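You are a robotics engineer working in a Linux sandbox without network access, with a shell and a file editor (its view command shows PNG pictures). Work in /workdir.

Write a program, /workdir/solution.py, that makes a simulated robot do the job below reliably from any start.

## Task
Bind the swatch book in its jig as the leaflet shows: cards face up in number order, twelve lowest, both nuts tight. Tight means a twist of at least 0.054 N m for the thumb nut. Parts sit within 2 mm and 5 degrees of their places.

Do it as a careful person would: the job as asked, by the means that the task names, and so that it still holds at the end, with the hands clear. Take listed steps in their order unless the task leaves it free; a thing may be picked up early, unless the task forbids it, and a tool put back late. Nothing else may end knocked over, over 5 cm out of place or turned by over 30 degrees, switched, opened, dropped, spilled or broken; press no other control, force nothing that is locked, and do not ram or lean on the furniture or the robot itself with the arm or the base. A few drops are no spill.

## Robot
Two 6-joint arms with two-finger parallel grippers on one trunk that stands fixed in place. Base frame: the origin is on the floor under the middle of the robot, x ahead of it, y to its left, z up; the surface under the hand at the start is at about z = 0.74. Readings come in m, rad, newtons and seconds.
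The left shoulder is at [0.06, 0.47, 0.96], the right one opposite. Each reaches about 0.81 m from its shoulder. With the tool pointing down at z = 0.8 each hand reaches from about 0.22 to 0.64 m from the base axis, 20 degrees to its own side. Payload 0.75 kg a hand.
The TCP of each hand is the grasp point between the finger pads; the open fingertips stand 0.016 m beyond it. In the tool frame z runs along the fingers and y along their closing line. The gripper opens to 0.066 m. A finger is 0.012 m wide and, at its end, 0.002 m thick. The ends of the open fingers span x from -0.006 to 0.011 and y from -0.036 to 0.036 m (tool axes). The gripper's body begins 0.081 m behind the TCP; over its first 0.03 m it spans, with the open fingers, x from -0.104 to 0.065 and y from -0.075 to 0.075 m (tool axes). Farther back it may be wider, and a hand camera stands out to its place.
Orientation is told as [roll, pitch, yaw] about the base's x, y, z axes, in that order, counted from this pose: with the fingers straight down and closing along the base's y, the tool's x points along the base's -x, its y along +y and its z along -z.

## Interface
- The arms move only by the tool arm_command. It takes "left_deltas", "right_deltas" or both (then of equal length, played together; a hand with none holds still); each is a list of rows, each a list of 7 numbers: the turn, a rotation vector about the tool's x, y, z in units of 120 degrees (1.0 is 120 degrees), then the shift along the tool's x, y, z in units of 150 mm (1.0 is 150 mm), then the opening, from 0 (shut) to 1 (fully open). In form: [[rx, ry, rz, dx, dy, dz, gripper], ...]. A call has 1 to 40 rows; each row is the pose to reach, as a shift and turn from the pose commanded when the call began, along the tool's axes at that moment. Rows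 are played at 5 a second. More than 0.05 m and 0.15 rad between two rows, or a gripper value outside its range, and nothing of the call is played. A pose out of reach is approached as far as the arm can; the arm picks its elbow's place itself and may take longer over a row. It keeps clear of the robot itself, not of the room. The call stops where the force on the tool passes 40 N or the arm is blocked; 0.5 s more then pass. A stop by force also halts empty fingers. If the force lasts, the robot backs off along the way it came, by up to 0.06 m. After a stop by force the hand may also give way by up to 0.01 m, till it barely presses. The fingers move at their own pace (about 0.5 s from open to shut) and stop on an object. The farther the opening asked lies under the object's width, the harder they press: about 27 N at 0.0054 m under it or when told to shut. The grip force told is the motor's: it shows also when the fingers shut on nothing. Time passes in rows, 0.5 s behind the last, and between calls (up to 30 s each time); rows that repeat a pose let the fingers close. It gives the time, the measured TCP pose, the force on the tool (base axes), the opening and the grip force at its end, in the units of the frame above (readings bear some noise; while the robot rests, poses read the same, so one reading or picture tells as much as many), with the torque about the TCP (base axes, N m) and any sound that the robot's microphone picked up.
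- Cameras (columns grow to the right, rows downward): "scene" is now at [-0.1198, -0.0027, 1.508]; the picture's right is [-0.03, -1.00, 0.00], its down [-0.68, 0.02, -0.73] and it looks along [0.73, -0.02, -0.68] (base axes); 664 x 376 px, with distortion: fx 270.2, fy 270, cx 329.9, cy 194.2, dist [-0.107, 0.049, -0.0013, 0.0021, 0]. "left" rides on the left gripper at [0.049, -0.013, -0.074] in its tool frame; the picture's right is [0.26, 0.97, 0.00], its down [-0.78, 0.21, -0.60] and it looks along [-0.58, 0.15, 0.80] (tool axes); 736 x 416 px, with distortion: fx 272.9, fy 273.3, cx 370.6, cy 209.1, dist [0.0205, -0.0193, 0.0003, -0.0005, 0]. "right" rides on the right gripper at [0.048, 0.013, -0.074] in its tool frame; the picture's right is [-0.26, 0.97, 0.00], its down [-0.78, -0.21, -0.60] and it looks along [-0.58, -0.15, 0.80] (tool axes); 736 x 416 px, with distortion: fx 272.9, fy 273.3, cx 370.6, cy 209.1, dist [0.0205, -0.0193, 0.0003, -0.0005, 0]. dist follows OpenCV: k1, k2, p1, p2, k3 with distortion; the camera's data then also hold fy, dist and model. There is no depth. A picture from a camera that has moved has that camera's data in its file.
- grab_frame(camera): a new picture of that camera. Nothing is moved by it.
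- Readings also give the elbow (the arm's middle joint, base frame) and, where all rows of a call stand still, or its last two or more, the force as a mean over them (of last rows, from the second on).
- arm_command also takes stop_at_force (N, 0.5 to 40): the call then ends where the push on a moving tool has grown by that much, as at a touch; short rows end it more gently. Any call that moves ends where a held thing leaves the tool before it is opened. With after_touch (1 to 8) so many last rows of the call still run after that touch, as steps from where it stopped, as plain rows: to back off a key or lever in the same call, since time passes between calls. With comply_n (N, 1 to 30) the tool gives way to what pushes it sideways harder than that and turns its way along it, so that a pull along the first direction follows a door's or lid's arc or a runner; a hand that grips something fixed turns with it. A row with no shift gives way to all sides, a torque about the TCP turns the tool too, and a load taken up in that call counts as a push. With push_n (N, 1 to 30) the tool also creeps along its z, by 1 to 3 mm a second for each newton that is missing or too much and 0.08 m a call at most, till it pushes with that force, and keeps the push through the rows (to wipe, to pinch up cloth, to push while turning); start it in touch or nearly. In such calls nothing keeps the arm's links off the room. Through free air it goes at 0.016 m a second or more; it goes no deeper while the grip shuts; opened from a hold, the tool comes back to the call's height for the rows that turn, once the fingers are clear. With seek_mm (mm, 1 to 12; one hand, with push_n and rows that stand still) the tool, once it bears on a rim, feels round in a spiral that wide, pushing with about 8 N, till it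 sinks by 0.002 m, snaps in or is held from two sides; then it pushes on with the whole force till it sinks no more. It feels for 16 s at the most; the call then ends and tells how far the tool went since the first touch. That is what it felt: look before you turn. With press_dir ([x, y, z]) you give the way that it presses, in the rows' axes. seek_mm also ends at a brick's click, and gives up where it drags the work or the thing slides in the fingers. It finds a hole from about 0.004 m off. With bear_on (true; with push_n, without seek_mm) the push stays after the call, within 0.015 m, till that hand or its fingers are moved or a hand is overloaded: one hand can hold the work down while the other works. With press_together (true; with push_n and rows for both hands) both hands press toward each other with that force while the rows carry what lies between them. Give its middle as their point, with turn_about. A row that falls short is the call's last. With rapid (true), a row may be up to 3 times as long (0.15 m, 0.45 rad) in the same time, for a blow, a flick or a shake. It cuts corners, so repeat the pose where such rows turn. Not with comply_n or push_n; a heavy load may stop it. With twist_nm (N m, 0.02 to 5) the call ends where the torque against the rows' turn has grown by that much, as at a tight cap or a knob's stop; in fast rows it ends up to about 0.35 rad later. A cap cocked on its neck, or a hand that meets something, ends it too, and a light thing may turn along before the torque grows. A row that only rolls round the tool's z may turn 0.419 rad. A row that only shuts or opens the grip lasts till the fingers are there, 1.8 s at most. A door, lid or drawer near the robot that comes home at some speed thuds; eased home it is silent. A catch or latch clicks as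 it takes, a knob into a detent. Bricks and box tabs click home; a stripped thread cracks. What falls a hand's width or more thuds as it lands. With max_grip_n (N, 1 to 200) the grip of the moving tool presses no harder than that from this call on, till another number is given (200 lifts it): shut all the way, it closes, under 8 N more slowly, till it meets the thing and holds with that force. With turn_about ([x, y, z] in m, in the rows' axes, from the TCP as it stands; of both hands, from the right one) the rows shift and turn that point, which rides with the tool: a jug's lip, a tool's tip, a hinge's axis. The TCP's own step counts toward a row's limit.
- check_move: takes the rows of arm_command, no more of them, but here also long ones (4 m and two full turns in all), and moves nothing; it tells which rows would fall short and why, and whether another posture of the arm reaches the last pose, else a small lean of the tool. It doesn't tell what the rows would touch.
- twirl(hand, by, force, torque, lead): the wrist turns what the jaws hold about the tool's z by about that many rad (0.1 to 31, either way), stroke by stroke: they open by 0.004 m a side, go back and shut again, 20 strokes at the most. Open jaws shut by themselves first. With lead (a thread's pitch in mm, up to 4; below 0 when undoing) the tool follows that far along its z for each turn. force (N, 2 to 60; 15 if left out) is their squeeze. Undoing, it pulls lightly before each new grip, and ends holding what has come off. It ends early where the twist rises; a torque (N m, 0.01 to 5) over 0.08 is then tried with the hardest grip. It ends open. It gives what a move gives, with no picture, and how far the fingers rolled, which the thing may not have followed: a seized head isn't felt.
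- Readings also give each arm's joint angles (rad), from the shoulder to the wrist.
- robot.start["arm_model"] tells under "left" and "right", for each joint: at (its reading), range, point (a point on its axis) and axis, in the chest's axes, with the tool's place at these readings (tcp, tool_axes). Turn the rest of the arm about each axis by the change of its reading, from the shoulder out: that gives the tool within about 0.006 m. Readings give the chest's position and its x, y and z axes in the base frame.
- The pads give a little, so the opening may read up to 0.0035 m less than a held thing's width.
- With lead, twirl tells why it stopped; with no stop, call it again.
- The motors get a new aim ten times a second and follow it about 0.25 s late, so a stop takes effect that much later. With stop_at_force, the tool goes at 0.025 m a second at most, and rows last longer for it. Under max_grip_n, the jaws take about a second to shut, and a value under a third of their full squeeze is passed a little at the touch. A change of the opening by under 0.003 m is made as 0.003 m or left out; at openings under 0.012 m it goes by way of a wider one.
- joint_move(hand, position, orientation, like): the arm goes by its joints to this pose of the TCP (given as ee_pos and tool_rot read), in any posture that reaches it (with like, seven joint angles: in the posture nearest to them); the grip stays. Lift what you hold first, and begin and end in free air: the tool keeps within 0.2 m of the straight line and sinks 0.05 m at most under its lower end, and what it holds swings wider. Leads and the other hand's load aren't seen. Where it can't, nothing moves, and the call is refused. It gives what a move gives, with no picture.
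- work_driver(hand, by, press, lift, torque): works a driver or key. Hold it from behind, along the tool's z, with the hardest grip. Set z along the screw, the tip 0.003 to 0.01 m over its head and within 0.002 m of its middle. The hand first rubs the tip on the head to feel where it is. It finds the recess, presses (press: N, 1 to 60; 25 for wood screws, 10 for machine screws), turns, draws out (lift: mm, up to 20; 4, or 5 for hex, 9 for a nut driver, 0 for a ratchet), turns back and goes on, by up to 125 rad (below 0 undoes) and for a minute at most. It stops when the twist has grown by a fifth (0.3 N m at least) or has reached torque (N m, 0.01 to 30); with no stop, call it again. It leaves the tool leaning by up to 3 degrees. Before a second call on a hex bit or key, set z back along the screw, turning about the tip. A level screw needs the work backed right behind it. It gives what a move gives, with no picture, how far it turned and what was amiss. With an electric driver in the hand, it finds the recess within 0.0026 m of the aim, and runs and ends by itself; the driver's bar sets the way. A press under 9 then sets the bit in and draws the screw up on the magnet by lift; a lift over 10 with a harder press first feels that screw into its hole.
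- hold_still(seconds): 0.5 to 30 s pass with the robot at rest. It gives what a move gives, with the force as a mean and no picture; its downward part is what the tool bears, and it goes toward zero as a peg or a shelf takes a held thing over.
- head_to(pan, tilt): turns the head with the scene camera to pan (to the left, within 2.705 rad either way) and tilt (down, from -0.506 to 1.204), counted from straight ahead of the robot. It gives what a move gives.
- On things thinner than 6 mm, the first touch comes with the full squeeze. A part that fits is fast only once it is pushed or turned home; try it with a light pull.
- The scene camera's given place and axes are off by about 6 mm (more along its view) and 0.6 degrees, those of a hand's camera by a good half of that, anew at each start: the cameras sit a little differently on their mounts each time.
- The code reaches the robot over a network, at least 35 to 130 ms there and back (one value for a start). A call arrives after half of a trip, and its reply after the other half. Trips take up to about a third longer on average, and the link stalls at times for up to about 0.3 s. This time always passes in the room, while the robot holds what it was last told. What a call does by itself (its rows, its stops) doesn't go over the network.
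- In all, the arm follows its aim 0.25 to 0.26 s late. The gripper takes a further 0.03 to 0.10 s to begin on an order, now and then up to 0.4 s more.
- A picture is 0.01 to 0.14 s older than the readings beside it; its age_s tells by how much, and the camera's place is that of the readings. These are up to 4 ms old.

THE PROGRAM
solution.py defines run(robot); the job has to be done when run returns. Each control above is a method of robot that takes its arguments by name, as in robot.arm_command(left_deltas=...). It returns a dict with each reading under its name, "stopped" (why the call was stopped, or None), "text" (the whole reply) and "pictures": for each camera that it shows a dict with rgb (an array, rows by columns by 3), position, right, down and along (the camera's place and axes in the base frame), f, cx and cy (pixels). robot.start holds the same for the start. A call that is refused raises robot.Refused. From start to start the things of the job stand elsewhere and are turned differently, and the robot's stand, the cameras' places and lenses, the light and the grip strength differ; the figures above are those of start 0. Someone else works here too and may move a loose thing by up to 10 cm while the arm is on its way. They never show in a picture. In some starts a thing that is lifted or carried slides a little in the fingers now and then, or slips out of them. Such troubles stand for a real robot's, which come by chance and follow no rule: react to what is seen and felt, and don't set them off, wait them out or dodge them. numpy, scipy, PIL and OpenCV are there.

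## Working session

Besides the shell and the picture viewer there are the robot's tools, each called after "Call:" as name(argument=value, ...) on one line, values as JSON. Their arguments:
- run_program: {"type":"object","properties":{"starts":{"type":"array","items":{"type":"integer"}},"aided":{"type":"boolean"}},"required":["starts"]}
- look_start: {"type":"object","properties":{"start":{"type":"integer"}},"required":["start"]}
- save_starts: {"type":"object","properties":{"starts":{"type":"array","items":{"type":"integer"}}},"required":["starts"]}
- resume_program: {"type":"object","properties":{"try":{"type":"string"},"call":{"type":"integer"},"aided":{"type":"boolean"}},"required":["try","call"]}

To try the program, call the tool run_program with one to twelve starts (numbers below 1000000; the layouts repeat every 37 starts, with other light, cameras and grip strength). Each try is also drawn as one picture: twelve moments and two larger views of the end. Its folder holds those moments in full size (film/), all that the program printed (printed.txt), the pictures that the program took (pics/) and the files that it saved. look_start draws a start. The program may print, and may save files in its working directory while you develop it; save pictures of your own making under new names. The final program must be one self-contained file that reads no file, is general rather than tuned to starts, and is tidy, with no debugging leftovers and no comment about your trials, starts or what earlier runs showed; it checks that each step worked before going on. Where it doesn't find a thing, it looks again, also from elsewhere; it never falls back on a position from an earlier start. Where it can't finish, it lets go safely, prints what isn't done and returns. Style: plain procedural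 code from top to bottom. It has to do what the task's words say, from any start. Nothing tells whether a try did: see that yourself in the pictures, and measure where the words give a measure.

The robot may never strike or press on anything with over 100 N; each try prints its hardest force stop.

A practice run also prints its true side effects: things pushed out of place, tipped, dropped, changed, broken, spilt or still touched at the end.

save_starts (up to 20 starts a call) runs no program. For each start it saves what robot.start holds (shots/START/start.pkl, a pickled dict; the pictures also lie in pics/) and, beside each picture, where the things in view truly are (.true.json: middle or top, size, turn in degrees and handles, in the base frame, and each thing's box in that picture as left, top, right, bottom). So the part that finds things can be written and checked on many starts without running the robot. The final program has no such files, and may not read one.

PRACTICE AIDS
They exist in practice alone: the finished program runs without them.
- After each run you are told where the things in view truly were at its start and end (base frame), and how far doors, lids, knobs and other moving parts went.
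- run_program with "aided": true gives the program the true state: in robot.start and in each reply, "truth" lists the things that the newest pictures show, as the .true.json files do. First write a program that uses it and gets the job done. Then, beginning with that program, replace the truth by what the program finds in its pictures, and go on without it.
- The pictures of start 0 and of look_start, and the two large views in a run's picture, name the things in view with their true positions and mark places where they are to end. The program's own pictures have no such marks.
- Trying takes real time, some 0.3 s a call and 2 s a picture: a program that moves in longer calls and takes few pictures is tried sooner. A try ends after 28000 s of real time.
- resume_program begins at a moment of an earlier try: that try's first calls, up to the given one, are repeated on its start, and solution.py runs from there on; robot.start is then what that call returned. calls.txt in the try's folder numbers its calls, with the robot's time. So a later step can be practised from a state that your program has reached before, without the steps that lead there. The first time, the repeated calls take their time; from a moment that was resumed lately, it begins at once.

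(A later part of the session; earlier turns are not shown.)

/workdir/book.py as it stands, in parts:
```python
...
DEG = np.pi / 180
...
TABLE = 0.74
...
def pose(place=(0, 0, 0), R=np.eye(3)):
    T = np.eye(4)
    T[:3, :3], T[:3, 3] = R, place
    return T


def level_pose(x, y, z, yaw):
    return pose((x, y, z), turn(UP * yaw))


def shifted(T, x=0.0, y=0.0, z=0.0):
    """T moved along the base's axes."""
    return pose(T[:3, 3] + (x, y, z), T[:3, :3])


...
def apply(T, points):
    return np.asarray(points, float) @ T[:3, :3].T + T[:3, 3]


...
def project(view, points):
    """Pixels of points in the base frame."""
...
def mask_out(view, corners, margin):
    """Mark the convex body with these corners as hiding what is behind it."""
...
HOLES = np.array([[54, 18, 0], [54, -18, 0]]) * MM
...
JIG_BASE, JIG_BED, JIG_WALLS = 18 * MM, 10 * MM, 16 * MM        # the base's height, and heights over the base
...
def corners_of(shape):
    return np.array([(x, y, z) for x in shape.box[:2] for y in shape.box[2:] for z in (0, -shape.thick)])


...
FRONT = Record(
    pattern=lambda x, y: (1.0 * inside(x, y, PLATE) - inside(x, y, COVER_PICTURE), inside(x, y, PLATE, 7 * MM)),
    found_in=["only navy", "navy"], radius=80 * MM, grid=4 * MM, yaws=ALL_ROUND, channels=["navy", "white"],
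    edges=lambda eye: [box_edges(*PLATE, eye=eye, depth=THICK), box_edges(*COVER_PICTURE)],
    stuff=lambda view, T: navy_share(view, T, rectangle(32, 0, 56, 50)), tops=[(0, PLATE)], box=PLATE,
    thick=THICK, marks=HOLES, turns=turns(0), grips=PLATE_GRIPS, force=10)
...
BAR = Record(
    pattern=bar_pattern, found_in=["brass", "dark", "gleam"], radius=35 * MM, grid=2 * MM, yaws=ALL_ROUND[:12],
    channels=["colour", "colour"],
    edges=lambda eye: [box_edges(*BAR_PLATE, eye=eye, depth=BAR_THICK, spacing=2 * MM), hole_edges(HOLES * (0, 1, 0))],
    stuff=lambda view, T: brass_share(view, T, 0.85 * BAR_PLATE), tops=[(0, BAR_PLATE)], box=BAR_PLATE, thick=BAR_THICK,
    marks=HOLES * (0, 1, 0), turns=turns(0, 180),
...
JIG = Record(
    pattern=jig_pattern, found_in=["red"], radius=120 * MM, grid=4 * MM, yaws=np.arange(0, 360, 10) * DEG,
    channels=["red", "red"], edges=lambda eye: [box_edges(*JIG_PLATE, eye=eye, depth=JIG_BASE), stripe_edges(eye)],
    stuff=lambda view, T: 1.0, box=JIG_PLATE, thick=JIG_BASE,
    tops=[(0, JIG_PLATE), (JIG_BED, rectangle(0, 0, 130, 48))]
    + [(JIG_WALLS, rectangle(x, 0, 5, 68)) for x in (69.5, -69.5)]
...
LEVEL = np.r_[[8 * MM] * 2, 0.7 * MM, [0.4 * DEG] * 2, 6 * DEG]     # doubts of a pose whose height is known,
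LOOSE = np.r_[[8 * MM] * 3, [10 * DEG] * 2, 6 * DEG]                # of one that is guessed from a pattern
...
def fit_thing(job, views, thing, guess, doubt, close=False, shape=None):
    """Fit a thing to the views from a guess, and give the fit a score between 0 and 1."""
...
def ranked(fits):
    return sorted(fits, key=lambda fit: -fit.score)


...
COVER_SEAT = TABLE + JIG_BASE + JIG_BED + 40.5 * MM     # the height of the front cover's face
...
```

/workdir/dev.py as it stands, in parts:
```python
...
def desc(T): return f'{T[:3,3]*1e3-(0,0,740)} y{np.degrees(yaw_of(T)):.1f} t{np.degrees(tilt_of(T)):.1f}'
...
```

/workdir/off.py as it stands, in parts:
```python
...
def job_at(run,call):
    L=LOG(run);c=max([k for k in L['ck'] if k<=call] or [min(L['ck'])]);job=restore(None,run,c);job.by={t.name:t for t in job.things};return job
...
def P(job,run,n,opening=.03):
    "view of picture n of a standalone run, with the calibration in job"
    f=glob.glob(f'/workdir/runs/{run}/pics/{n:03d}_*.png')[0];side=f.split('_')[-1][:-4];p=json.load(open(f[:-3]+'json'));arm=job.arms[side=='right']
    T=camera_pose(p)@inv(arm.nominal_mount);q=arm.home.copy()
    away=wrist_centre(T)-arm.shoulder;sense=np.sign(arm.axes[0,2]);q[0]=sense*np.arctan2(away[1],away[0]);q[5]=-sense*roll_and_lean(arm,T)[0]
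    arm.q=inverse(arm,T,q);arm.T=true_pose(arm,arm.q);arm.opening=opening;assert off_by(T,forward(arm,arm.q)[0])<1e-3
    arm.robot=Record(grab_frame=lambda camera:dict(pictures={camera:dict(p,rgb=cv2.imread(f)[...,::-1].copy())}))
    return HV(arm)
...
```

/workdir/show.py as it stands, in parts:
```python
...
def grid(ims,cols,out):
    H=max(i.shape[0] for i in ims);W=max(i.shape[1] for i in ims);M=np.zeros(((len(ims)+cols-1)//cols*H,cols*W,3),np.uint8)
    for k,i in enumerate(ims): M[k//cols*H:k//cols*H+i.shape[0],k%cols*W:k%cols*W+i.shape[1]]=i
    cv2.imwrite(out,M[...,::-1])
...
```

View /workdir/pics/m.png

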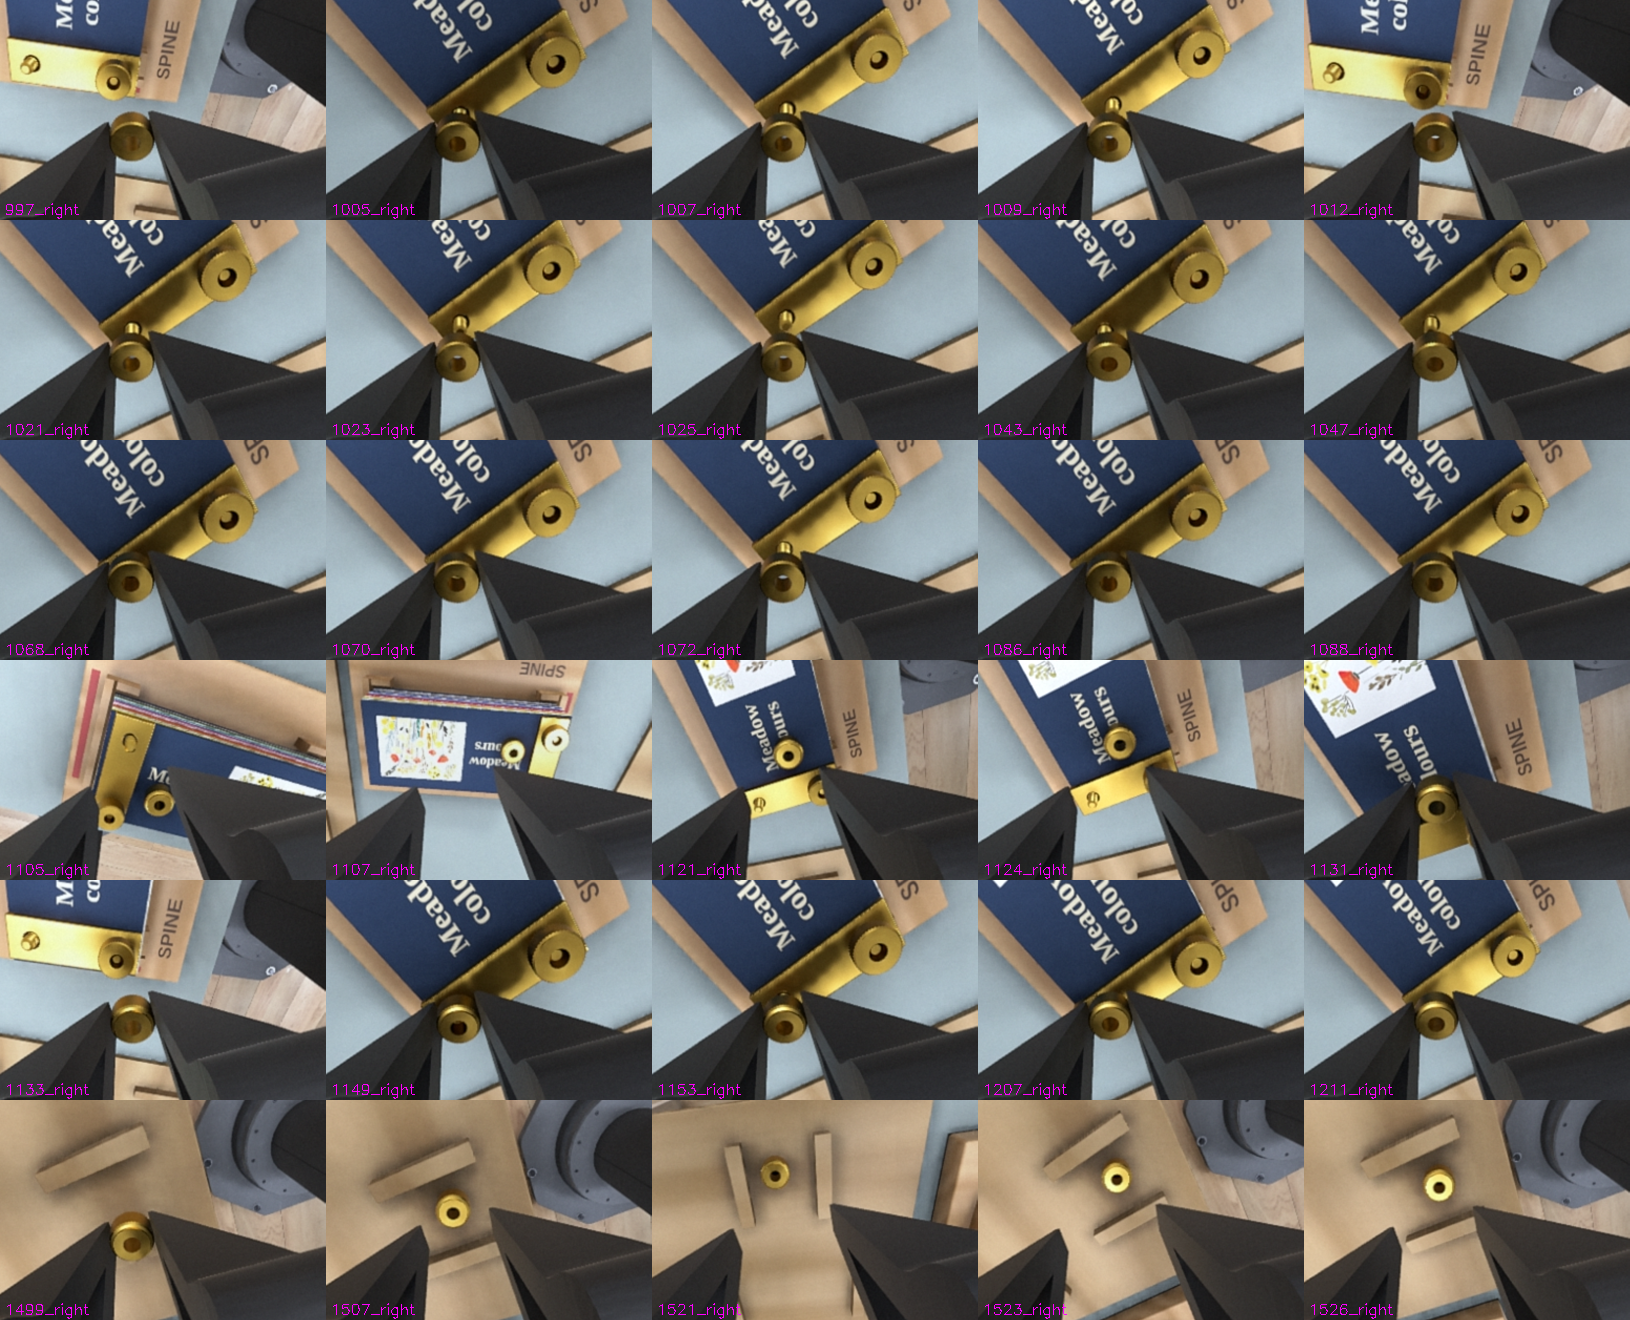

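```bash
cd /workdir; head -12 runs/049_start311/log.txt | cut -c1-160; head -8 runs/049_start308/log.txt | cut -c1-160; cat g308.out | tail -n 3
for r in 038_start184 038_start162 038_start149 040_start172 040_start180 040_start164 046_start301 046_start303 047_start304 047_start305 047_start307; do echo -n "$r: "; grep -E "PULL|TROUBLE.*nut|CHECKPOINT .* nut|POCKET.*UP" runs/$r/log.txt | awk '/PULL True/{printf "T "} /PULL False/{printf "f "} /TROUBLE/{printf "[%s %s %s] ",$9,$10,$11} /CHECKPOINT/{printf "| "} /UP/{printf "UP "}'; echo; done
```

```text
[55 88s r24 v25] SURVEY 12 common 7
[60 102s r25 v27] close jig 1.00 s1.00/1.00/0.85 [438.11 -43.98  18.22] y89.6 t0.4 
[67 114s r27 v30] close back cover 0.89 s0.89/0.95/0.90 [ 622.69 -351.81    6.58] y70.0 t4.9 
[71 122s r28 v32] close front cover 0.99 s0.99/0.99/0.98 [ 560.56 -253.86   16.22] y87.8 t2.2 
[73 126s r29 v32] DIVERGES 90 right right 107mm
[75 131s r30 v33] DIVERGES 93 right right 108mm
[75 131s r32 v34] close spine bar 0.00 s0.61/0.77/0.92 [ 0.55 -0.28  0.75] 
[77 136s r32 v34] DIVERGES 95 right right 80mm
[79 140s r33 v35] DIVERGES 98 right right 85mm
[79 140s r34 v36] close first nut 0.00 s0.39/0.53/0.41 [ 0.5  -0.21  0.77] 
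[83 149s r34 v38] close first nut 0.00 none [ 0.51 -0.2   0.75] 
[85 153s r35 v38] DIVERGES 105 right right 101mm
[55 91s r23 v25] SURVEY 12 common 8
[60 105s r24 v27] close jig 0.86 s0.91/0.91/0.82 [534.62 -93.51  18.57] y89.6 t0.3 
[67 120s r26 v30] close back cover 0.91 s0.91/0.97/0.92 [ 737.93 -412.36    6.6 ] y19.1 t3.6 
[71 128s r27 v32] close front cover 0.99 s0.99/0.99/0.98 [ 652.57 -275.54   16.72] y88.4 t0.4 
[73 133s r28 v32] DIVERGES 91 right right 236mm
[75 136s r28 v33] DIVERGES 94 right right 62mm
[75 136s r28 v34] close first nut 0.00 none [ 0.55 -0.21  0.75] 
[77 141s r28 v34] DIVERGES 96 right right 51mm
038_start184: [missed the first] T | f f f T | 
038_start162: f f f f [sits askew in] [sits askew in] f T | T | 
038_start149: T | T | 
040_start172: T [missed the first] [is not on] | T | 
040_start180: T | T | 
040_start164: [is not where] T | [is not where] T | 
046_start301: T | f T | 
046_start303: [sits askew in] f 
047_start304: T | f T | 
047_start305: T | T | 
047_start307: T | T | 
```

```bash
cd /workdir; sed -n '/CHECKPOINT squared/,$p' runs/047_start305/log.txt | grep -E "posts|settle|roll 0|PULL|turn seat|rollback|gripnut|inhand" | cut -c1-190 | head -60
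```

```text
[1022 1756s r2414 v288] settle 3 calls [0.21 0.64 0.5 ]
[1026 1761s r2418 v289] inhand s0.99/0.99/0.44 d [-0.32  0.04  0.  ] [ 0.01 -0.09  0.  ] open 14.3 F12.4
[1028 1769s r2426 v290] inhand s0.89/0.89/0.44 d [-0.03  0.01  0.  ] [-0.01 -0.07 -0.  ] open 14.3 F12.7
[1028 1769s r2426 v290] posts True d [-1.02 -0.54 -0.  ] y91.2 z30.3 0.82/1.0 0.28/0.9 0.83/1.0 0.23/1.0 0.81/0.9
[1041 1782s r2447 v290] settle 10 calls [-0.16 -0.08  0.44]
[1044 1785s r2475 v290] roll 0.8 twist 0.04 dz 0.3 nut [419.03  56.96  87.49] y125.8 t0.3
[1045 1785s r2476 v291] inhand s0.99/0.99/0.42 d [-0.58  0.11  0.  ] [ 0.03 -0.1  -0.  ] open 14.3 F12.5
[1047 1787s r2487 v292] inhand s0.97/0.97/0.43 d [ 0.19 -0.02  0.  ] [ 0.03 -0.12 -0.  ] open 14.3 F12.5
[1047 1787s r2487 v292] PULL True [ 0.1 -0.3  2.6]
[1059 1801s r2507 v292] rollback drift [ 1.78 -0.66 -5.  ] rest [-0.02 -1.62  1.59  0.32 -0.85  0.44] bias [-0.01 -1.09  1.01  0.2  -0.74 -0.11]
[1061 1805s r2510 v292] rollback drift [-0.82  0.38 -1.71] rest [-0.04 -1.71  1.42  0.25 -0.8  -0.8 ] bias [-0.01 -1.09  1.01  0.2  -0.74 -0.11]
[1063 1809s r2512 v292] rollback drift [ 0.27 -1.08  1.4 ] rest [-0.1  -1.72  1.64  0.32 -0.9   0.12] bias [-0.01 -1.09  1.01  0.2  -0.74 -0.11]
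[1066 1813s r2514 v293] settle 2 calls [0.34 0.32 0.94]
[1067 1814s r2519 v293] gripnut s0.98/0.98/1.00 d [-0.38 -0.3   0.  ] in tool [-0.04  0.2 ]
[1073 1820s r2574 v293] turn seat 83.3 idle 0.095 [0.07 0.09 0.13 0.1 ] nut [418.65  57.45  87.54] y0.0 t0.0 tips 82.3->81.2 xy [0.1  0.06] lead [-0. -0.]
[1076 1826s r2587 v293] rollback drift [-1.69 -0.06 -1.11] rest [-0.16 -1.7   1.44  0.23 -0.82  0.34] bias [-0.03 -1.07  0.94  0.23 -0.65 -0.12]
[1078 1827s r2589 v294] settle 1 calls [ 0.06 -0.53  0.94]
[1079 1828s r2593 v294] gripnut s0.96/0.96/1.00 d [0.21 0.29 0.  ] in tool [-0.5   0.18]
[1085 1835s r2652 v294] turn seat 83.3 idle 0.095 [0.11 0.1  0.13 0.09] nut [418.96  57.81  86.83] y0.0 t0.0 tips 80.9->80.1 xy [ 0.06 -0.06] lead [-0.04 -0.03]
[1088 1841s r2662 v294] rollback drift [-0.36 -0.43 -0.79] rest [-0.18 -1.7   1.33  0.18 -0.64  0.43] bias [-0.04 -1.07  1.    0.22 -0.7  -0.09]
[1094 1845s r2666 v295] settle 5 calls [ 0.15 -0.58 -0.33]
[1095 1846s r2672 v295] gripnut s0.94/0.94/1.00 d [-0.09  0.36  0.  ] in tool [-0.32  0.11]
[1101 1853s r2730 v295] turn seat 83.3 idle 0.100 [0.08 0.13 0.14 0.12] nut [418.92  58.1   86.12] y0.0 t0.0 tips 79.0->78.3 xy [0.17 0.07] lead [-0.06 -0.  ]
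[1104 1859s r2740 v295] rollback drift [0.41 0.51 0.  ] rest [-0.11 -1.75  1.43  0.12 -0.76  0.54] bias [-0.08 -1.05  0.94  0.28 -0.69 -0.17]
[1106 1860s r2741 v296] settle 1 calls [-0.32 -0.01 -0.53]
[1107 1861s r2747 v296] gripnut s0.95/0.95/1.00 d [-0.15 -0.1   0.  ] in tool [ 0.07 -0.41]
[1113 1868s r2803 v296] turn seat 83.3 idle 0.101 [0.08 0.12 0.13 0.1 ] nut [418.94  58.08  85.41] y0.0 t0.0 tips 77.6->76.6 xy [-0.59 -0.  ] lead [-0.13 -0.03]
[1116 1874s r2817 v296] rollback drift [-1.35  0.74 -1.31] rest [-0.2  -1.65  1.07  0.24 -0.56  0.56] bias [-0.08 -1.05  0.91  0.25 -0.66 -0.17]
[1119 1876s r2819 v297] settle 2 calls [0.07 0.23 0.08]
[1120 1877s r2824 v297] gripnut s0.93/0.93/1.00 d [-0.08  0.34  0.  ] in tool [ 0.19 -0.68]
[1128 1885s r2886 v297] turn seat 83.3 idle 0.101 [0.07 0.09 0.14 0.1  0.14 0.13] nut [418.26  58.41  84.7 ] y0.0 t0.0 tips 78.3->77.7 xy [-0.8  -0.22] lead [ 0.11 -0.03]
[1131 1890s r2891 v297] rollback drift [ 0.03 -0.45  0.51] rest [-0.21 -1.62  1.08  0.22 -0.52  0.79] bias [-0.01 -1.07  0.91  0.17 -0.63 -0.13]
[1133 1891s r2896 v298] gripnut s0.96/0.96/1.00 d [0.1  0.29 0.  ] in tool [ 0.03 -0.03]
[1142 1900s r2957 v298] turn seat 83.3 idle 0.101 [0.07 0.05 0.07 0.11 0.11 0.12 0.1 ] nut [417.56  58.49  83.98] y0.0 t0.0 tips 77.9->77.2 xy [0.66 0.13] lead [0.43 0.06]
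[1145 1906s r2970 v298] rollback drift [ 0.55 -0.34  0.92] rest [-0.17 -1.59  1.16  0.16 -0.53  0.84] bias [-0.01 -1.07  0.91  0.17 -0.63 -0.13]
[1147 1906s r2971 v299] settle 1 calls [-0.62 -0.05  0.13]
[1148 1907s r2977 v299] gripnut s0.92/0.92/1.00 d [-0.15  0.15  0.  ] in tool [-0.   -0.67]
[1156 1915s r3046 v299] turn seat 83.3 idle 0.101 [0.09 0.08 0.11 0.13 0.32 0.31] nut [418.07  58.76  83.45] y0.0 t0.0 tips 77.4->76.8 xy [-2.43 -1.82] lead [0.16 0.01]
[1159 1920s r3056 v299] rollback drift [-0.71  0.33 -1.67] rest [-0.21 -1.74  1.2   0.21 -0.63  0.6 ] bias [-0.04 -1.06  0.9   0.2  -0.65 -0.19]
[1162 1922s r3058 v300] settle 2 calls [ 0.65 -0.1   0.14]
[1163 1924s r3063 v300] gripnut s0.93/0.93/1.00 d [2.24 3.73 0.  ] in tool [-0.84  0.48]
[1169 1928s r3106 v300] turn seat 83.3 idle 0.101 [0.17 0.3  0.21 0.25] nut [417.88  60.67  83.35] y0.0 t0.0 tips 77.1->77.1 xy [ 0.8  -0.56] lead [1.13 0.74]
[1184 1968s r3143 v303] settle 3 calls [ 0.4  -0.18 -0.3 ]
[1188 1973s r3147 v304] inhand s0.90/0.90/0.41 d [-0.92 -0.03  0.  ] [-0.04  0.14  0.  ] open 14.3 F12.9
[1190 1981s r3157 v305] inhand s0.90/0.90/0.41 d [ 0.02 -0.02  0.  ] [-0.04  0.1   0.  ] open 14.3 F12.6
[1209 2007s r3187 v307] settle 3 calls [-0.33  0.93  0.39]
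[1214 2013s r3208 v308] inhand s0.94/0.94/0.50 d [0.55 0.08 0.  ] [ 0.01  0.08 -0.  ] open 14.0 F12.9
[1216 2015s r3211 v309] inhand s0.92/0.92/0.51 d [ 0.04 -0.01  0.  ] [ 0.02  0.07 -0.  ] open 14.0 F13.1
[1228 2030s r3224 v311] settle 2 calls [ 0.35 -0.52  0.5 ]
[1233 2036s r3229 v312] inhand s0.90/0.90/0.51 d [-0.28 -0.25  0.  ] [-0.06 -0.08  0.  ] open 14.0 F13.0
[1235 2044s r3238 v313] inhand s0.94/0.94/0.51 d [-0.12  0.19  0.  ] [ 0.02 -0.02 -0.  ] open 14.0 F12.7
[1235 2044s r3238 v313] posts False d [0. 0. 0.] y91.2 z30.3 0.65/0.8 0.57/0.8 0.44/0.8 0.32/0.7 0.62/0.8
[1237 2045s r3240 v314] inhand s0.98/0.98/0.50 d [0.01 0.07 0.  ] [ 0.03 -0.07 -0.  ] open 14.0 F12.5
[1237 2045s r3240 v314] posts True d [-0.1  -0.14 -0.  ] y89.9 z30.2 0.83/0.8 0.68/0.8 0.71/0.8 0.71/0.8 0.86/0.8
[1250 2059s r3269 v314] settle 10 calls [ 0.21 -0.13 -1.15]
[1253 2063s r3293 v314] roll 0.8 twist 0.11 dz 0.4 nut [454.42  59.56  88.99] y-72.5 t0.3
[1254 2063s r3294 v315] inhand s0.97/0.97/0.48 d [-0.53  0.07  0.  ] [ 0.02 -0.02  0.  ] open 14.0 F13.3
[1256 2064s r3304 v316] inhand s0.91/0.91/0.48 d [0.22 0.02 0.  ] [-0.02 -0.03  0.  ] open 14.0 F12.9
[1256 2064s r3304 v316] PULL True [-1.01 -0.5   5.1 ]
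[1268 2078s r3326 v316] rollback drift [ 0.56 -0.14 -1.39] rest [-0.17 -2.22  1.83  0.21 -1.05  0.75] bias [-0.08 -1.07  1.06  0.13 -0.7  -0.09]
```

```bash
cd /workdir; cat > t50.py <<'EOF'
from off import *
run='049_start311';job=job_at(run,9999)
for p in job.parts[:-2]: p.placed=True
job.jig.T=level_pose(.369,-.043,TABLE+JIG_BASE,88.5*DEG);job.front.T=level_pose(.369,-.0425,COVER_SEAT,88.5*DEG);job.back.T=shifted(job.front.T,z=-.038)
job.bar.T=job.front.T@pose((.054,0,.004))
T=job.front.T;ims=[]
for n,o in ((759,.066),(762,.066),(774,.0142),(794,.0142),(796,.0142),(815,.027),(829,.027),(849,.027)):
    v=P(job,run,n,o);out=[];mask_out(v,apply(job.bar.T,corners_of(BAR)),6)
    for doubt in (LEVEL,LOOSE):
        f=ranked(fit_thing(job,[v],job.front,T@level_pose(.054,.018,0,y*DEG)@pose((x-.054,w-.018,z)),doubt,True) for y in (0,-8,-16) for z in (0,.005) for x in (0,.004) for w in (0,-.004,.004))[0]
        out.append(f's{f.score:.2f}/{f.seen:.2f} {desc(f.T)} spine z {apply(f.T,HOLES)[:,2]*1e3-740}')
    g=fit_thing(job,[v],job.jig,job.jig.T,LEVEL,True)
    print(n,' | '.join(out),f'jig s{g.score:.2f}/{g.seen:.2f}',desc(g.T))
    im=v.rgb.copy() if v.rgb.dtype==np.uint8 else (np.clip(v.rgb,0,1)*255).astype(np.uint8)
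    im=cv2.resize(im[...,::-1],None,fx=2,fy=2,interpolation=cv2.INTER_CUBIC)
    for S,TT,c in ((FRONT,T,(0,255,0)),(BAR,job.bar.T,(0,255,0)),(JIG,job.jig.T,(0,0,255))):
        b=S.box;cv2.polylines(im,[(project(v,apply(TT,[(b[0],b[2],0),(b[1],b[2],0),(b[1],b[3],0),(b[0],b[3],0)]))*2+.5).round().astype(np.int32)],True,c,1)
    if n>770: ims.append(im[:420,400:1200])
grid(ims,2,'pics/m.png')
EOF
python t50.py
```

```text
759 s1.00/0.82 [369.47 -42.53  68.24] y88.5 t0.2 spine z [68.2  68.07] | s1.00/0.82 [370.06 -42.95  66.68] y88.3 t1.3 spine z [66.64 65.86] jig s0.90/0.88 [368.71 -42.54  18.29] y88.6 t0.0
762 s1.00/0.81 [369.05 -42.68  68.35] y88.4 t0.2 spine z [68.35 68.45] | s1.00/0.81 [368.92 -42.61  68.4 ] y88.4 t2.8 spine z [67.8  69.54] jig s1.00/0.71 [369.47 -43.63  18.24] y88.5 t0.1
774 s0.39/0.10 [369.78 -42.58  68.13] y88.7 t0.1 spine z [68.08 68.05] | s0.37/0.09 [369.94 -42.53  67.66] y88.5 t0.8 spine z [67.36 66.95] jig s1.00/0.25 [369.12 -42.94  18.22] y88.4 t0.1
794 s1.00/0.40 [370.72 -42.2   69.15] y87.8 t0.2 spine z [69.26 69.32] | s1.00/0.40 [369.91 -41.88  71.94] y87.7 t2.4 spine z [73.63 72.24] jig s0.58/0.39 [365.23 -43.49  17.81] y85.5 t0.0
796 s0.80/0.40 [368.96 -40.4   73.23] y86.2 t0.1 spine z [73.31 73.24] | s1.00/0.42 [369.8  -40.68  72.51] y88.0 t3.2 spine z [75.63 74.57] jig s0.57/0.38 [364.65 -43.76  17.74] y85.5 t0.1
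815 s0.56/0.15 [369.24 -39.76  68.75] y88.4 t0.0 spine z [68.79 68.78] | s0.67/0.17 [369.48 -39.51  69.71] y89.0 t1.8 spine z [71.52 71.18] jig s1.00/0.25 [369.5  -41.91  17.81] y89.1 t0.0
829 s0.46/0.17 [371.3  -37.71  73.18] y88.3 t0.1 spine z [73.13 73.13] | s0.58/0.21 [369.79 -39.33  69.57] y86.4 t5.6 spine z [74.05 75.1 ] jig s0.81/0.21 [369.33 -42.39  18.02] y89.1 t0.0
849 s0.52/0.19 [361.82 -41.33  73.56] y75.0 t0.0 spine z [73.58 73.58] | s0.61/0.20 [360.21 -41.29  69.13] y73.4 t4.3 spine z [73.42 72.49] jig s0.66/0.21 [369.25 -42.62  17.89] y88.9 t0.0
```

View /workdir/pics/m.png

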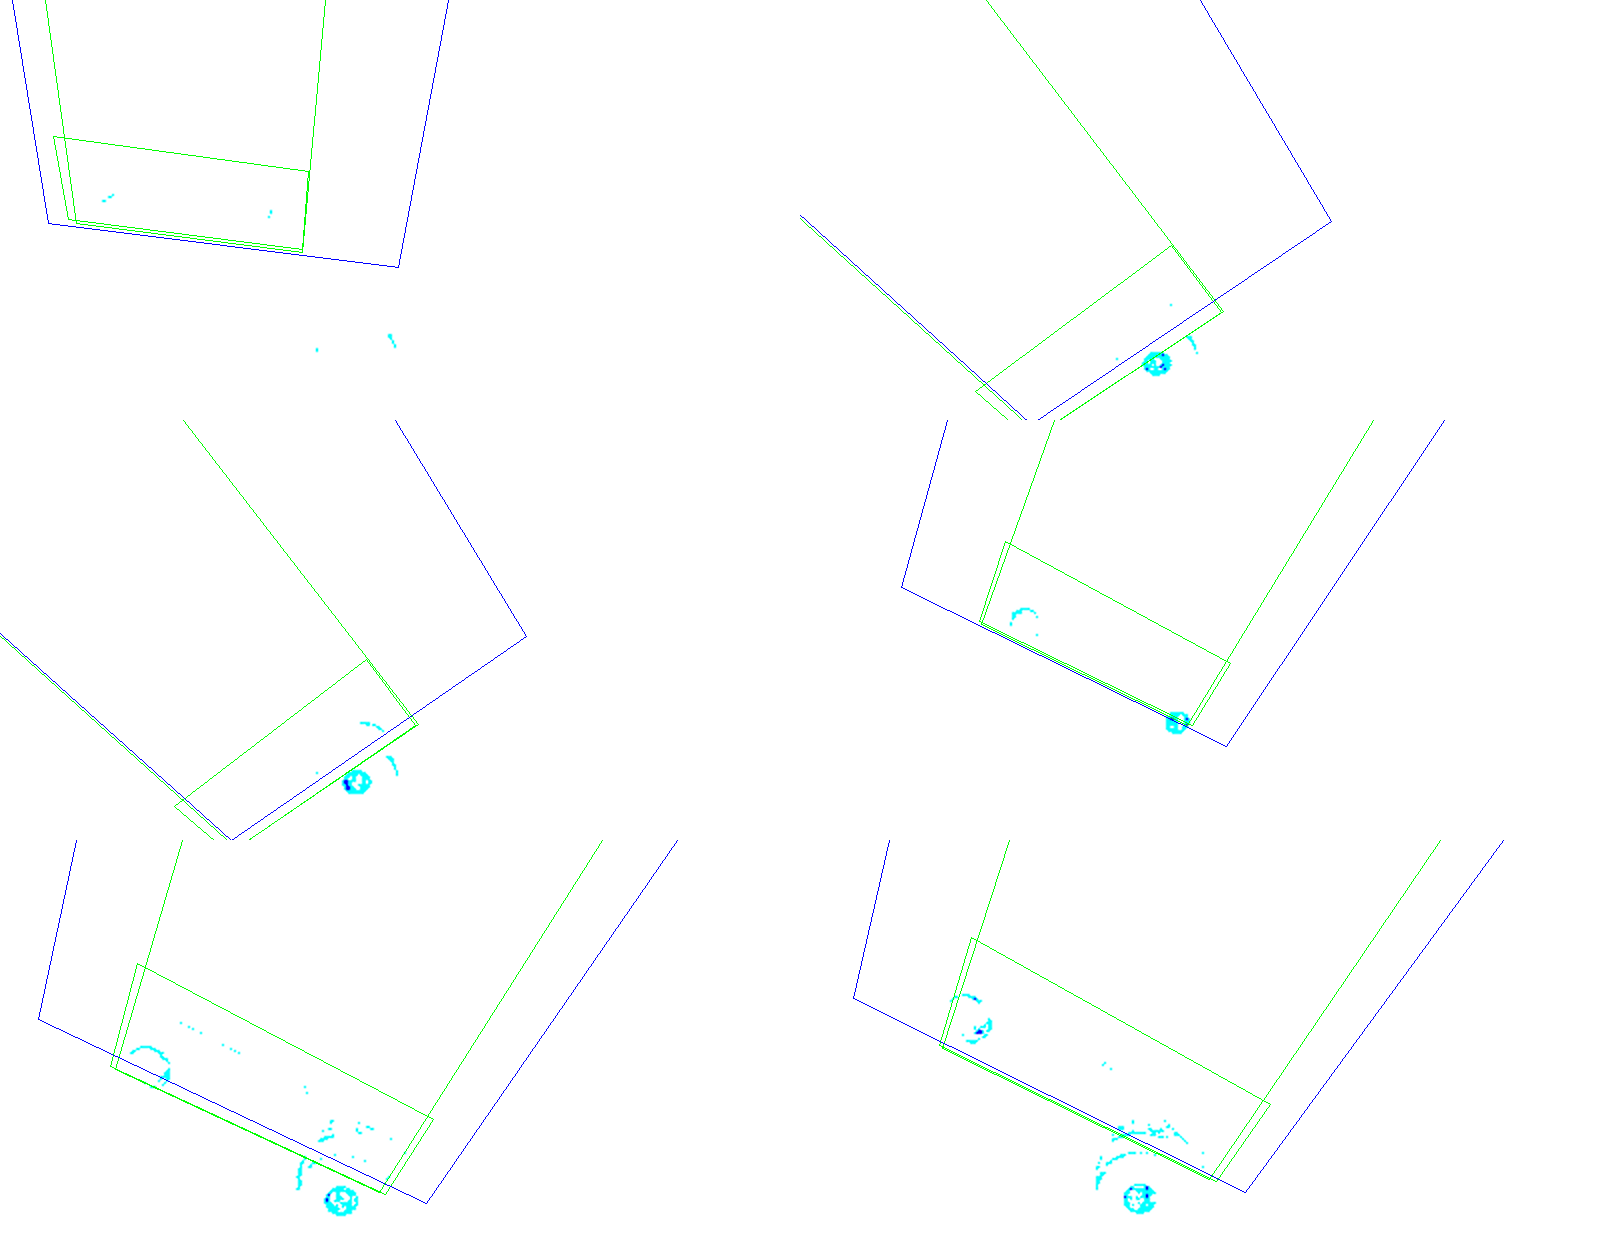

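```bash
cd /workdir && wc -l src/*.py && cat src/j_job.py
```

```text
   106 src/a_head.py
   305 src/b_arm.py
   215 src/c_vision.py
   227 src/d_shapes.py
   124 src/e_survey.py
   283 src/f_find.py
   164 src/g_plan.py
   249 src/h_hand.py
   375 src/i_book.py
   210 src/j_job.py
  2258 total
# ---------------------------------------------------------------- bringing things within reach

def rests_on(thing, host):
    x, y, z = apply(inv(host.T) @ thing.T, footprint(thing.shape) - UP * thing.shape.thick).T
    return thing is not host and np.any(inside(x, y, host.shape.box, 1 * MM) & (np.abs(z) < 2 * MM))


def shove(arm, way):
    """Move over the table against a load, leading the hand on by what that holds it back.  Gives the way made."""
    start, goal = arm.T, shifted(arm.T, *way)
    creep(arm, goal, 6 * MM, free=False)
    creep(arm, shifted(goal, *np.clip((goal - arm.T)[:2, 3], -0.02, 0.02)), 4 * MM, free=False)
    move(arm, arm.T)
    return (arm.T - start)[:2, 3]


def drag(job, thing, way, grips=None):
    """Grip the jig or a board and slide it over the table."""
    grasp = plan_grasp(job, thing, grasps(job, thing, grips=grips), [shifted(thing.T, *way)])
    if not grasp:
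        raise Trouble(f"there is no way to take the {thing.name}")
    take_hold(job, thing, grasp)
    job.homes.setdefault(thing, thing.T)
    made = shove(grasp.arm, way)
    for other in with_load(job, thing):
        other.T = shifted(other.T, *made)
    let_go(grasp.arm)


def clear_lane(job, carrier, shift):
    """Put aside the parts that lie on the table where the jig or a board is to slide."""
    for part in [job.bar, job.back] + job.nuts:
        places = [inv(shifted(carrier.T, x=x)) @ part.T for x in (shift / 3, shift)]
        if not part.placed and not board_under(job, part) \
                and any(inside(*apply(T, footprint(part.shape)).T[:2], carrier.shape.box, 12 * MM).any() for T in places):
            persist(job, part, put_aside, part, attempts=6)


def jig_draw(job):
    """How far the jig must come toward the robot for both hands to lay cards and for one to stand over the posts."""
    for draw in np.arange(0, 0.16, 0.005):
        back = shifted(job.jig.T, x=-draw) @ pose(UP * (JIG_BED + THICK))
        laying = [back @ hand_pose((20 * MM, 0, 0.06), 0, (0, np.sign(arm.shoulder[1]) * 25 * DEG, 0)) for arm in job.arms]
        turning = [back @ hand_pose(hole + UP * 0.07, 0) for hole in HOLES]
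        if all(stretch(arm, hand) < REACH - 0.015 for arm, hand in zip(job.arms, laying)) \
                and all(min(stretch(arm, hand) for arm in job.arms) < REACH - 0.012 for hand in turning):
            break
    return draw


def draw_jig(job):
    """Clear the way and draw the jig within reach of both hands.  From very far off it is walked in by its two ends."""
    jig = job.jig
    if jig_draw(job) > 8 * MM:
        clear_lane(job, jig, -jig_draw(job))
        locate(job, jig)
        is_near = plan_grasp(job, jig, grasps(job, jig), [jig.T])
        for grips in [jig.shape.grips] if is_near else JIG_ENDS[::1 if jig.T[1, 3] < 0 else -1]:
            drag(job, jig, (-jig_draw(job) if is_near else -30 * MM, 0), grips)
            locate(job, jig)
        if jig_draw(job) > 15 * MM:
            raise Moved("the jig has not come far enough")


def best_shift(job, board, part):
    """How far a board should slide away from the robot, or toward it, for a sheet on it to be in easy reach."""
    load = {thing: thing.T for thing in with_load(job, board)}
    costs = {}
    for shift in np.arange(-7, 5) * 0.01:
        for thing, T in load.items():
            thing.T = shifted(T, x=shift)
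        grasp = plan_grasp(job, part, grasps(job, part), seats(job, part))
        costs[shift] = (grasp.total if grasp else 99) + abs(shift) / 0.02 + 2 * (shift != 0)
    for thing, T in load.items():
        thing.T = T
    shift = min(costs, key=costs.get)
    shift += 8 * MM * np.sign(shift)
    return shift if shift and plan_grasp(job, board, grasps(job, board), [shifted(board.T, x=shift)]) else 0.0


def shift_board(job, board, shift):
    clear_lane(job, board, shift)
    locate_board(job, board)
    drag(job, board, (shift, 0))
    locate_board(job, board)


def push_back(job, thing):
    """Return the jig or a board to the place from which it was drawn."""
    for _ in range(3):
        way = (job.homes[thing] - thing.T)[:2, 3]
        if abs(way[0]) < 20 * MM or (thing is job.jig and way[0] < 0):
            return
        if thing is job.jig:
            locate_book(job)
            push = plan_grasp(job, thing, grasps(job, thing, grips=JIG_PUSHES), [shifted(thing.T, x=way[0])])
            if not push:
                raise Trouble("there is no way to push the jig back")
            reach_for(job, thing, push)
            made = shove(push.arm, (way[0] + 4 * MM, 0))
            for other in book_of(job):
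                other.T = shifted(other.T, *made - (4 * MM, 0))
            move(push.arm, shifted(push.arm.T, x=-10 * MM), aloft(shifted(push.arm.T, x=-10 * MM)), step=10 * MM)
            locate_book(job)
        else:
            locate_board(job, thing)
            drag(job, thing, (job.homes[thing] - thing.T)[:2, 3])


# ---------------------------------------------------------------- the job

def make_job(robot):
    job = Record(
        arms=[make_arm(robot, side) for side in ("left", "right")], homes={}, misses=[],
        cards=[make_thing(f"card {number}", CARD, number) for number in range(12, 0, -1)],
        back=make_thing("back cover", BACK), front=make_thing("front cover", FRONT), bar=make_thing("spine bar", BAR),
        nuts=[make_thing(f"{which} nut", NUT) for which in ("first", "second")],
        jig=make_thing("jig", JIG), leaflet=make_thing("leaflet", LEAFLET),
        boards=[make_thing("left board", board_shape(RAILS)), make_thing("right board", board_shape(SHORT_RAILS))])
    job.parts = [job.back] + job.cards + [job.front, job.bar] + job.nuts
    job.things = job.parts + job.boards + [job.jig, job.leaflet]
    return job


def board_pose(cards):
    """The pose of a board, from those of its cards that lie on one grid."""
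    def on_grid(anchor):
        places = [inv(anchor) @ T for T in cards]
        return np.array([T[:2, 3] for T in places if abs(yaw_of(T)) < 3 * DEG
                         and np.abs(wrap(T[:2, 3] / SLOTS * 2 * np.pi) * SLOTS / (2 * np.pi)).max() < 7 * MM])

    anchor = max(cards, key=lambda T: len(on_grid(T)))
    middle = (on_grid(anchor).min(0) + on_grid(anchor).max(0)) / 2
    return level_pose(*apply(anchor, (*middle, 0))[:2], BOARD_TOP, np.median([yaw_of(T) for T in cards]))


def find_things(job):
    """Calibrate the arms on the cards and find all the other things."""
    places = survey(job.arms)
    for card in job.cards:
        card.T = places.get(card.number)
    ys = np.sort([T[1, 3] for T in places.values()])
    gap = np.diff(ys).argmax()
    for board, side in zip(job.boards, (1, -1)):
        board.T = board_pose([T for T in places.values() if side * (T[1, 3] - ys[gap:gap + 2].mean()) > 0])
    left, right = (board.T for board in job.boards)
    job.jig.T = level_pose(*(left + right)[:2, 3] / 2, TABLE + JIG_BASE, yaw_of(left + right))
    locate(job, job.jig)
    job.leaflet.T = level_pose(job.jig.T[0, 3] + 0.19, job.jig.T[1, 3], TABLE, np.pi / 2)
    search(job, [thing for thing in job.things if thing.T is None], job.boards[1].T[:3, 3])


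def fetch(job, part):
    """Pick a part up so that the hand can put it into the book.  Gives the grasp."""
    for other in job.parts:
        if not other.placed and rests_on(other, part):
            persist(job, other, put_aside, other, attempts=6)
    if part.shape in (LYING_NUT, STANDING_BAR) or is_upturned(part):
        put_aside(job, part)
        raise Moved(f"the {part.name} has been tipped over")
    goals, leans = seats(job, part), [0.0] if part.shape is NUT else LEANS
    grasp, board = plan_grasp(job, part, grasps(job, part, leans), goals), board_under(job, part)
    if part.shape in (CARD, FRONT) and board and (not grasp or grasp.total > 5) and (shift := best_shift(job, board, part)):
        shift_board(job, board, shift)
        raise Moved(f"the {part.name} has been brought within reach")
    if not grasp or (part.shape is NUT and likelihood(job, part, NUT, part.T) < 0.9):
        put_aside(job, part, goals, leans)
        raise Moved(f"the {part.name} has been laid ready")
    pick(job, part, grasp)
    return grasp


def fit_part(job, part):
    if not part.placed and not is_entered(job, part):
        grasp = fetch(job, part)
        if part.shape is NUT:
            start_nut(job, grasp.arm)
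        else:
            insert(job, grasp.arm, grasp.goal)
    if part.shape is NUT:
        tighten(job, part)
    elif part is not job.back:
        press_home(job, part)
    part.T, part.placed = level_pose(*part.T[:3, 3], yaw_of(part.T)), True


def withdraw(job):
    free_hands(job)
    for arm in job.arms:
        park(arm)


def run(robot):
    job, done = make_job(robot), 0
    try:
        persist(job, None, find_things, attempts=2)
        persist(job, job.jig, draw_jig, attempts=8)
        for part in job.parts:
            persist(job, part, fit_part, part, attempts=12)
            done += 1
            if part.shape in (BAR, NUT):
                persist(job, job.jig, square_book, part, attempts=3)
        for thing in job.homes:
            persist(job, thing, push_back, thing, attempts=3)
        persist(job, None, withdraw, attempts=3)
        print("The swatch book is bound.")
    except MISHAPS as trouble:
        print(f"Stopped: {trouble}.  Not done:", ", ".join(part.name for part in job.parts[done:]) or "tidying up")
        with contextlib.suppress(*MISHAPS):
            persist(job, None, withdraw, attempts=3)
```

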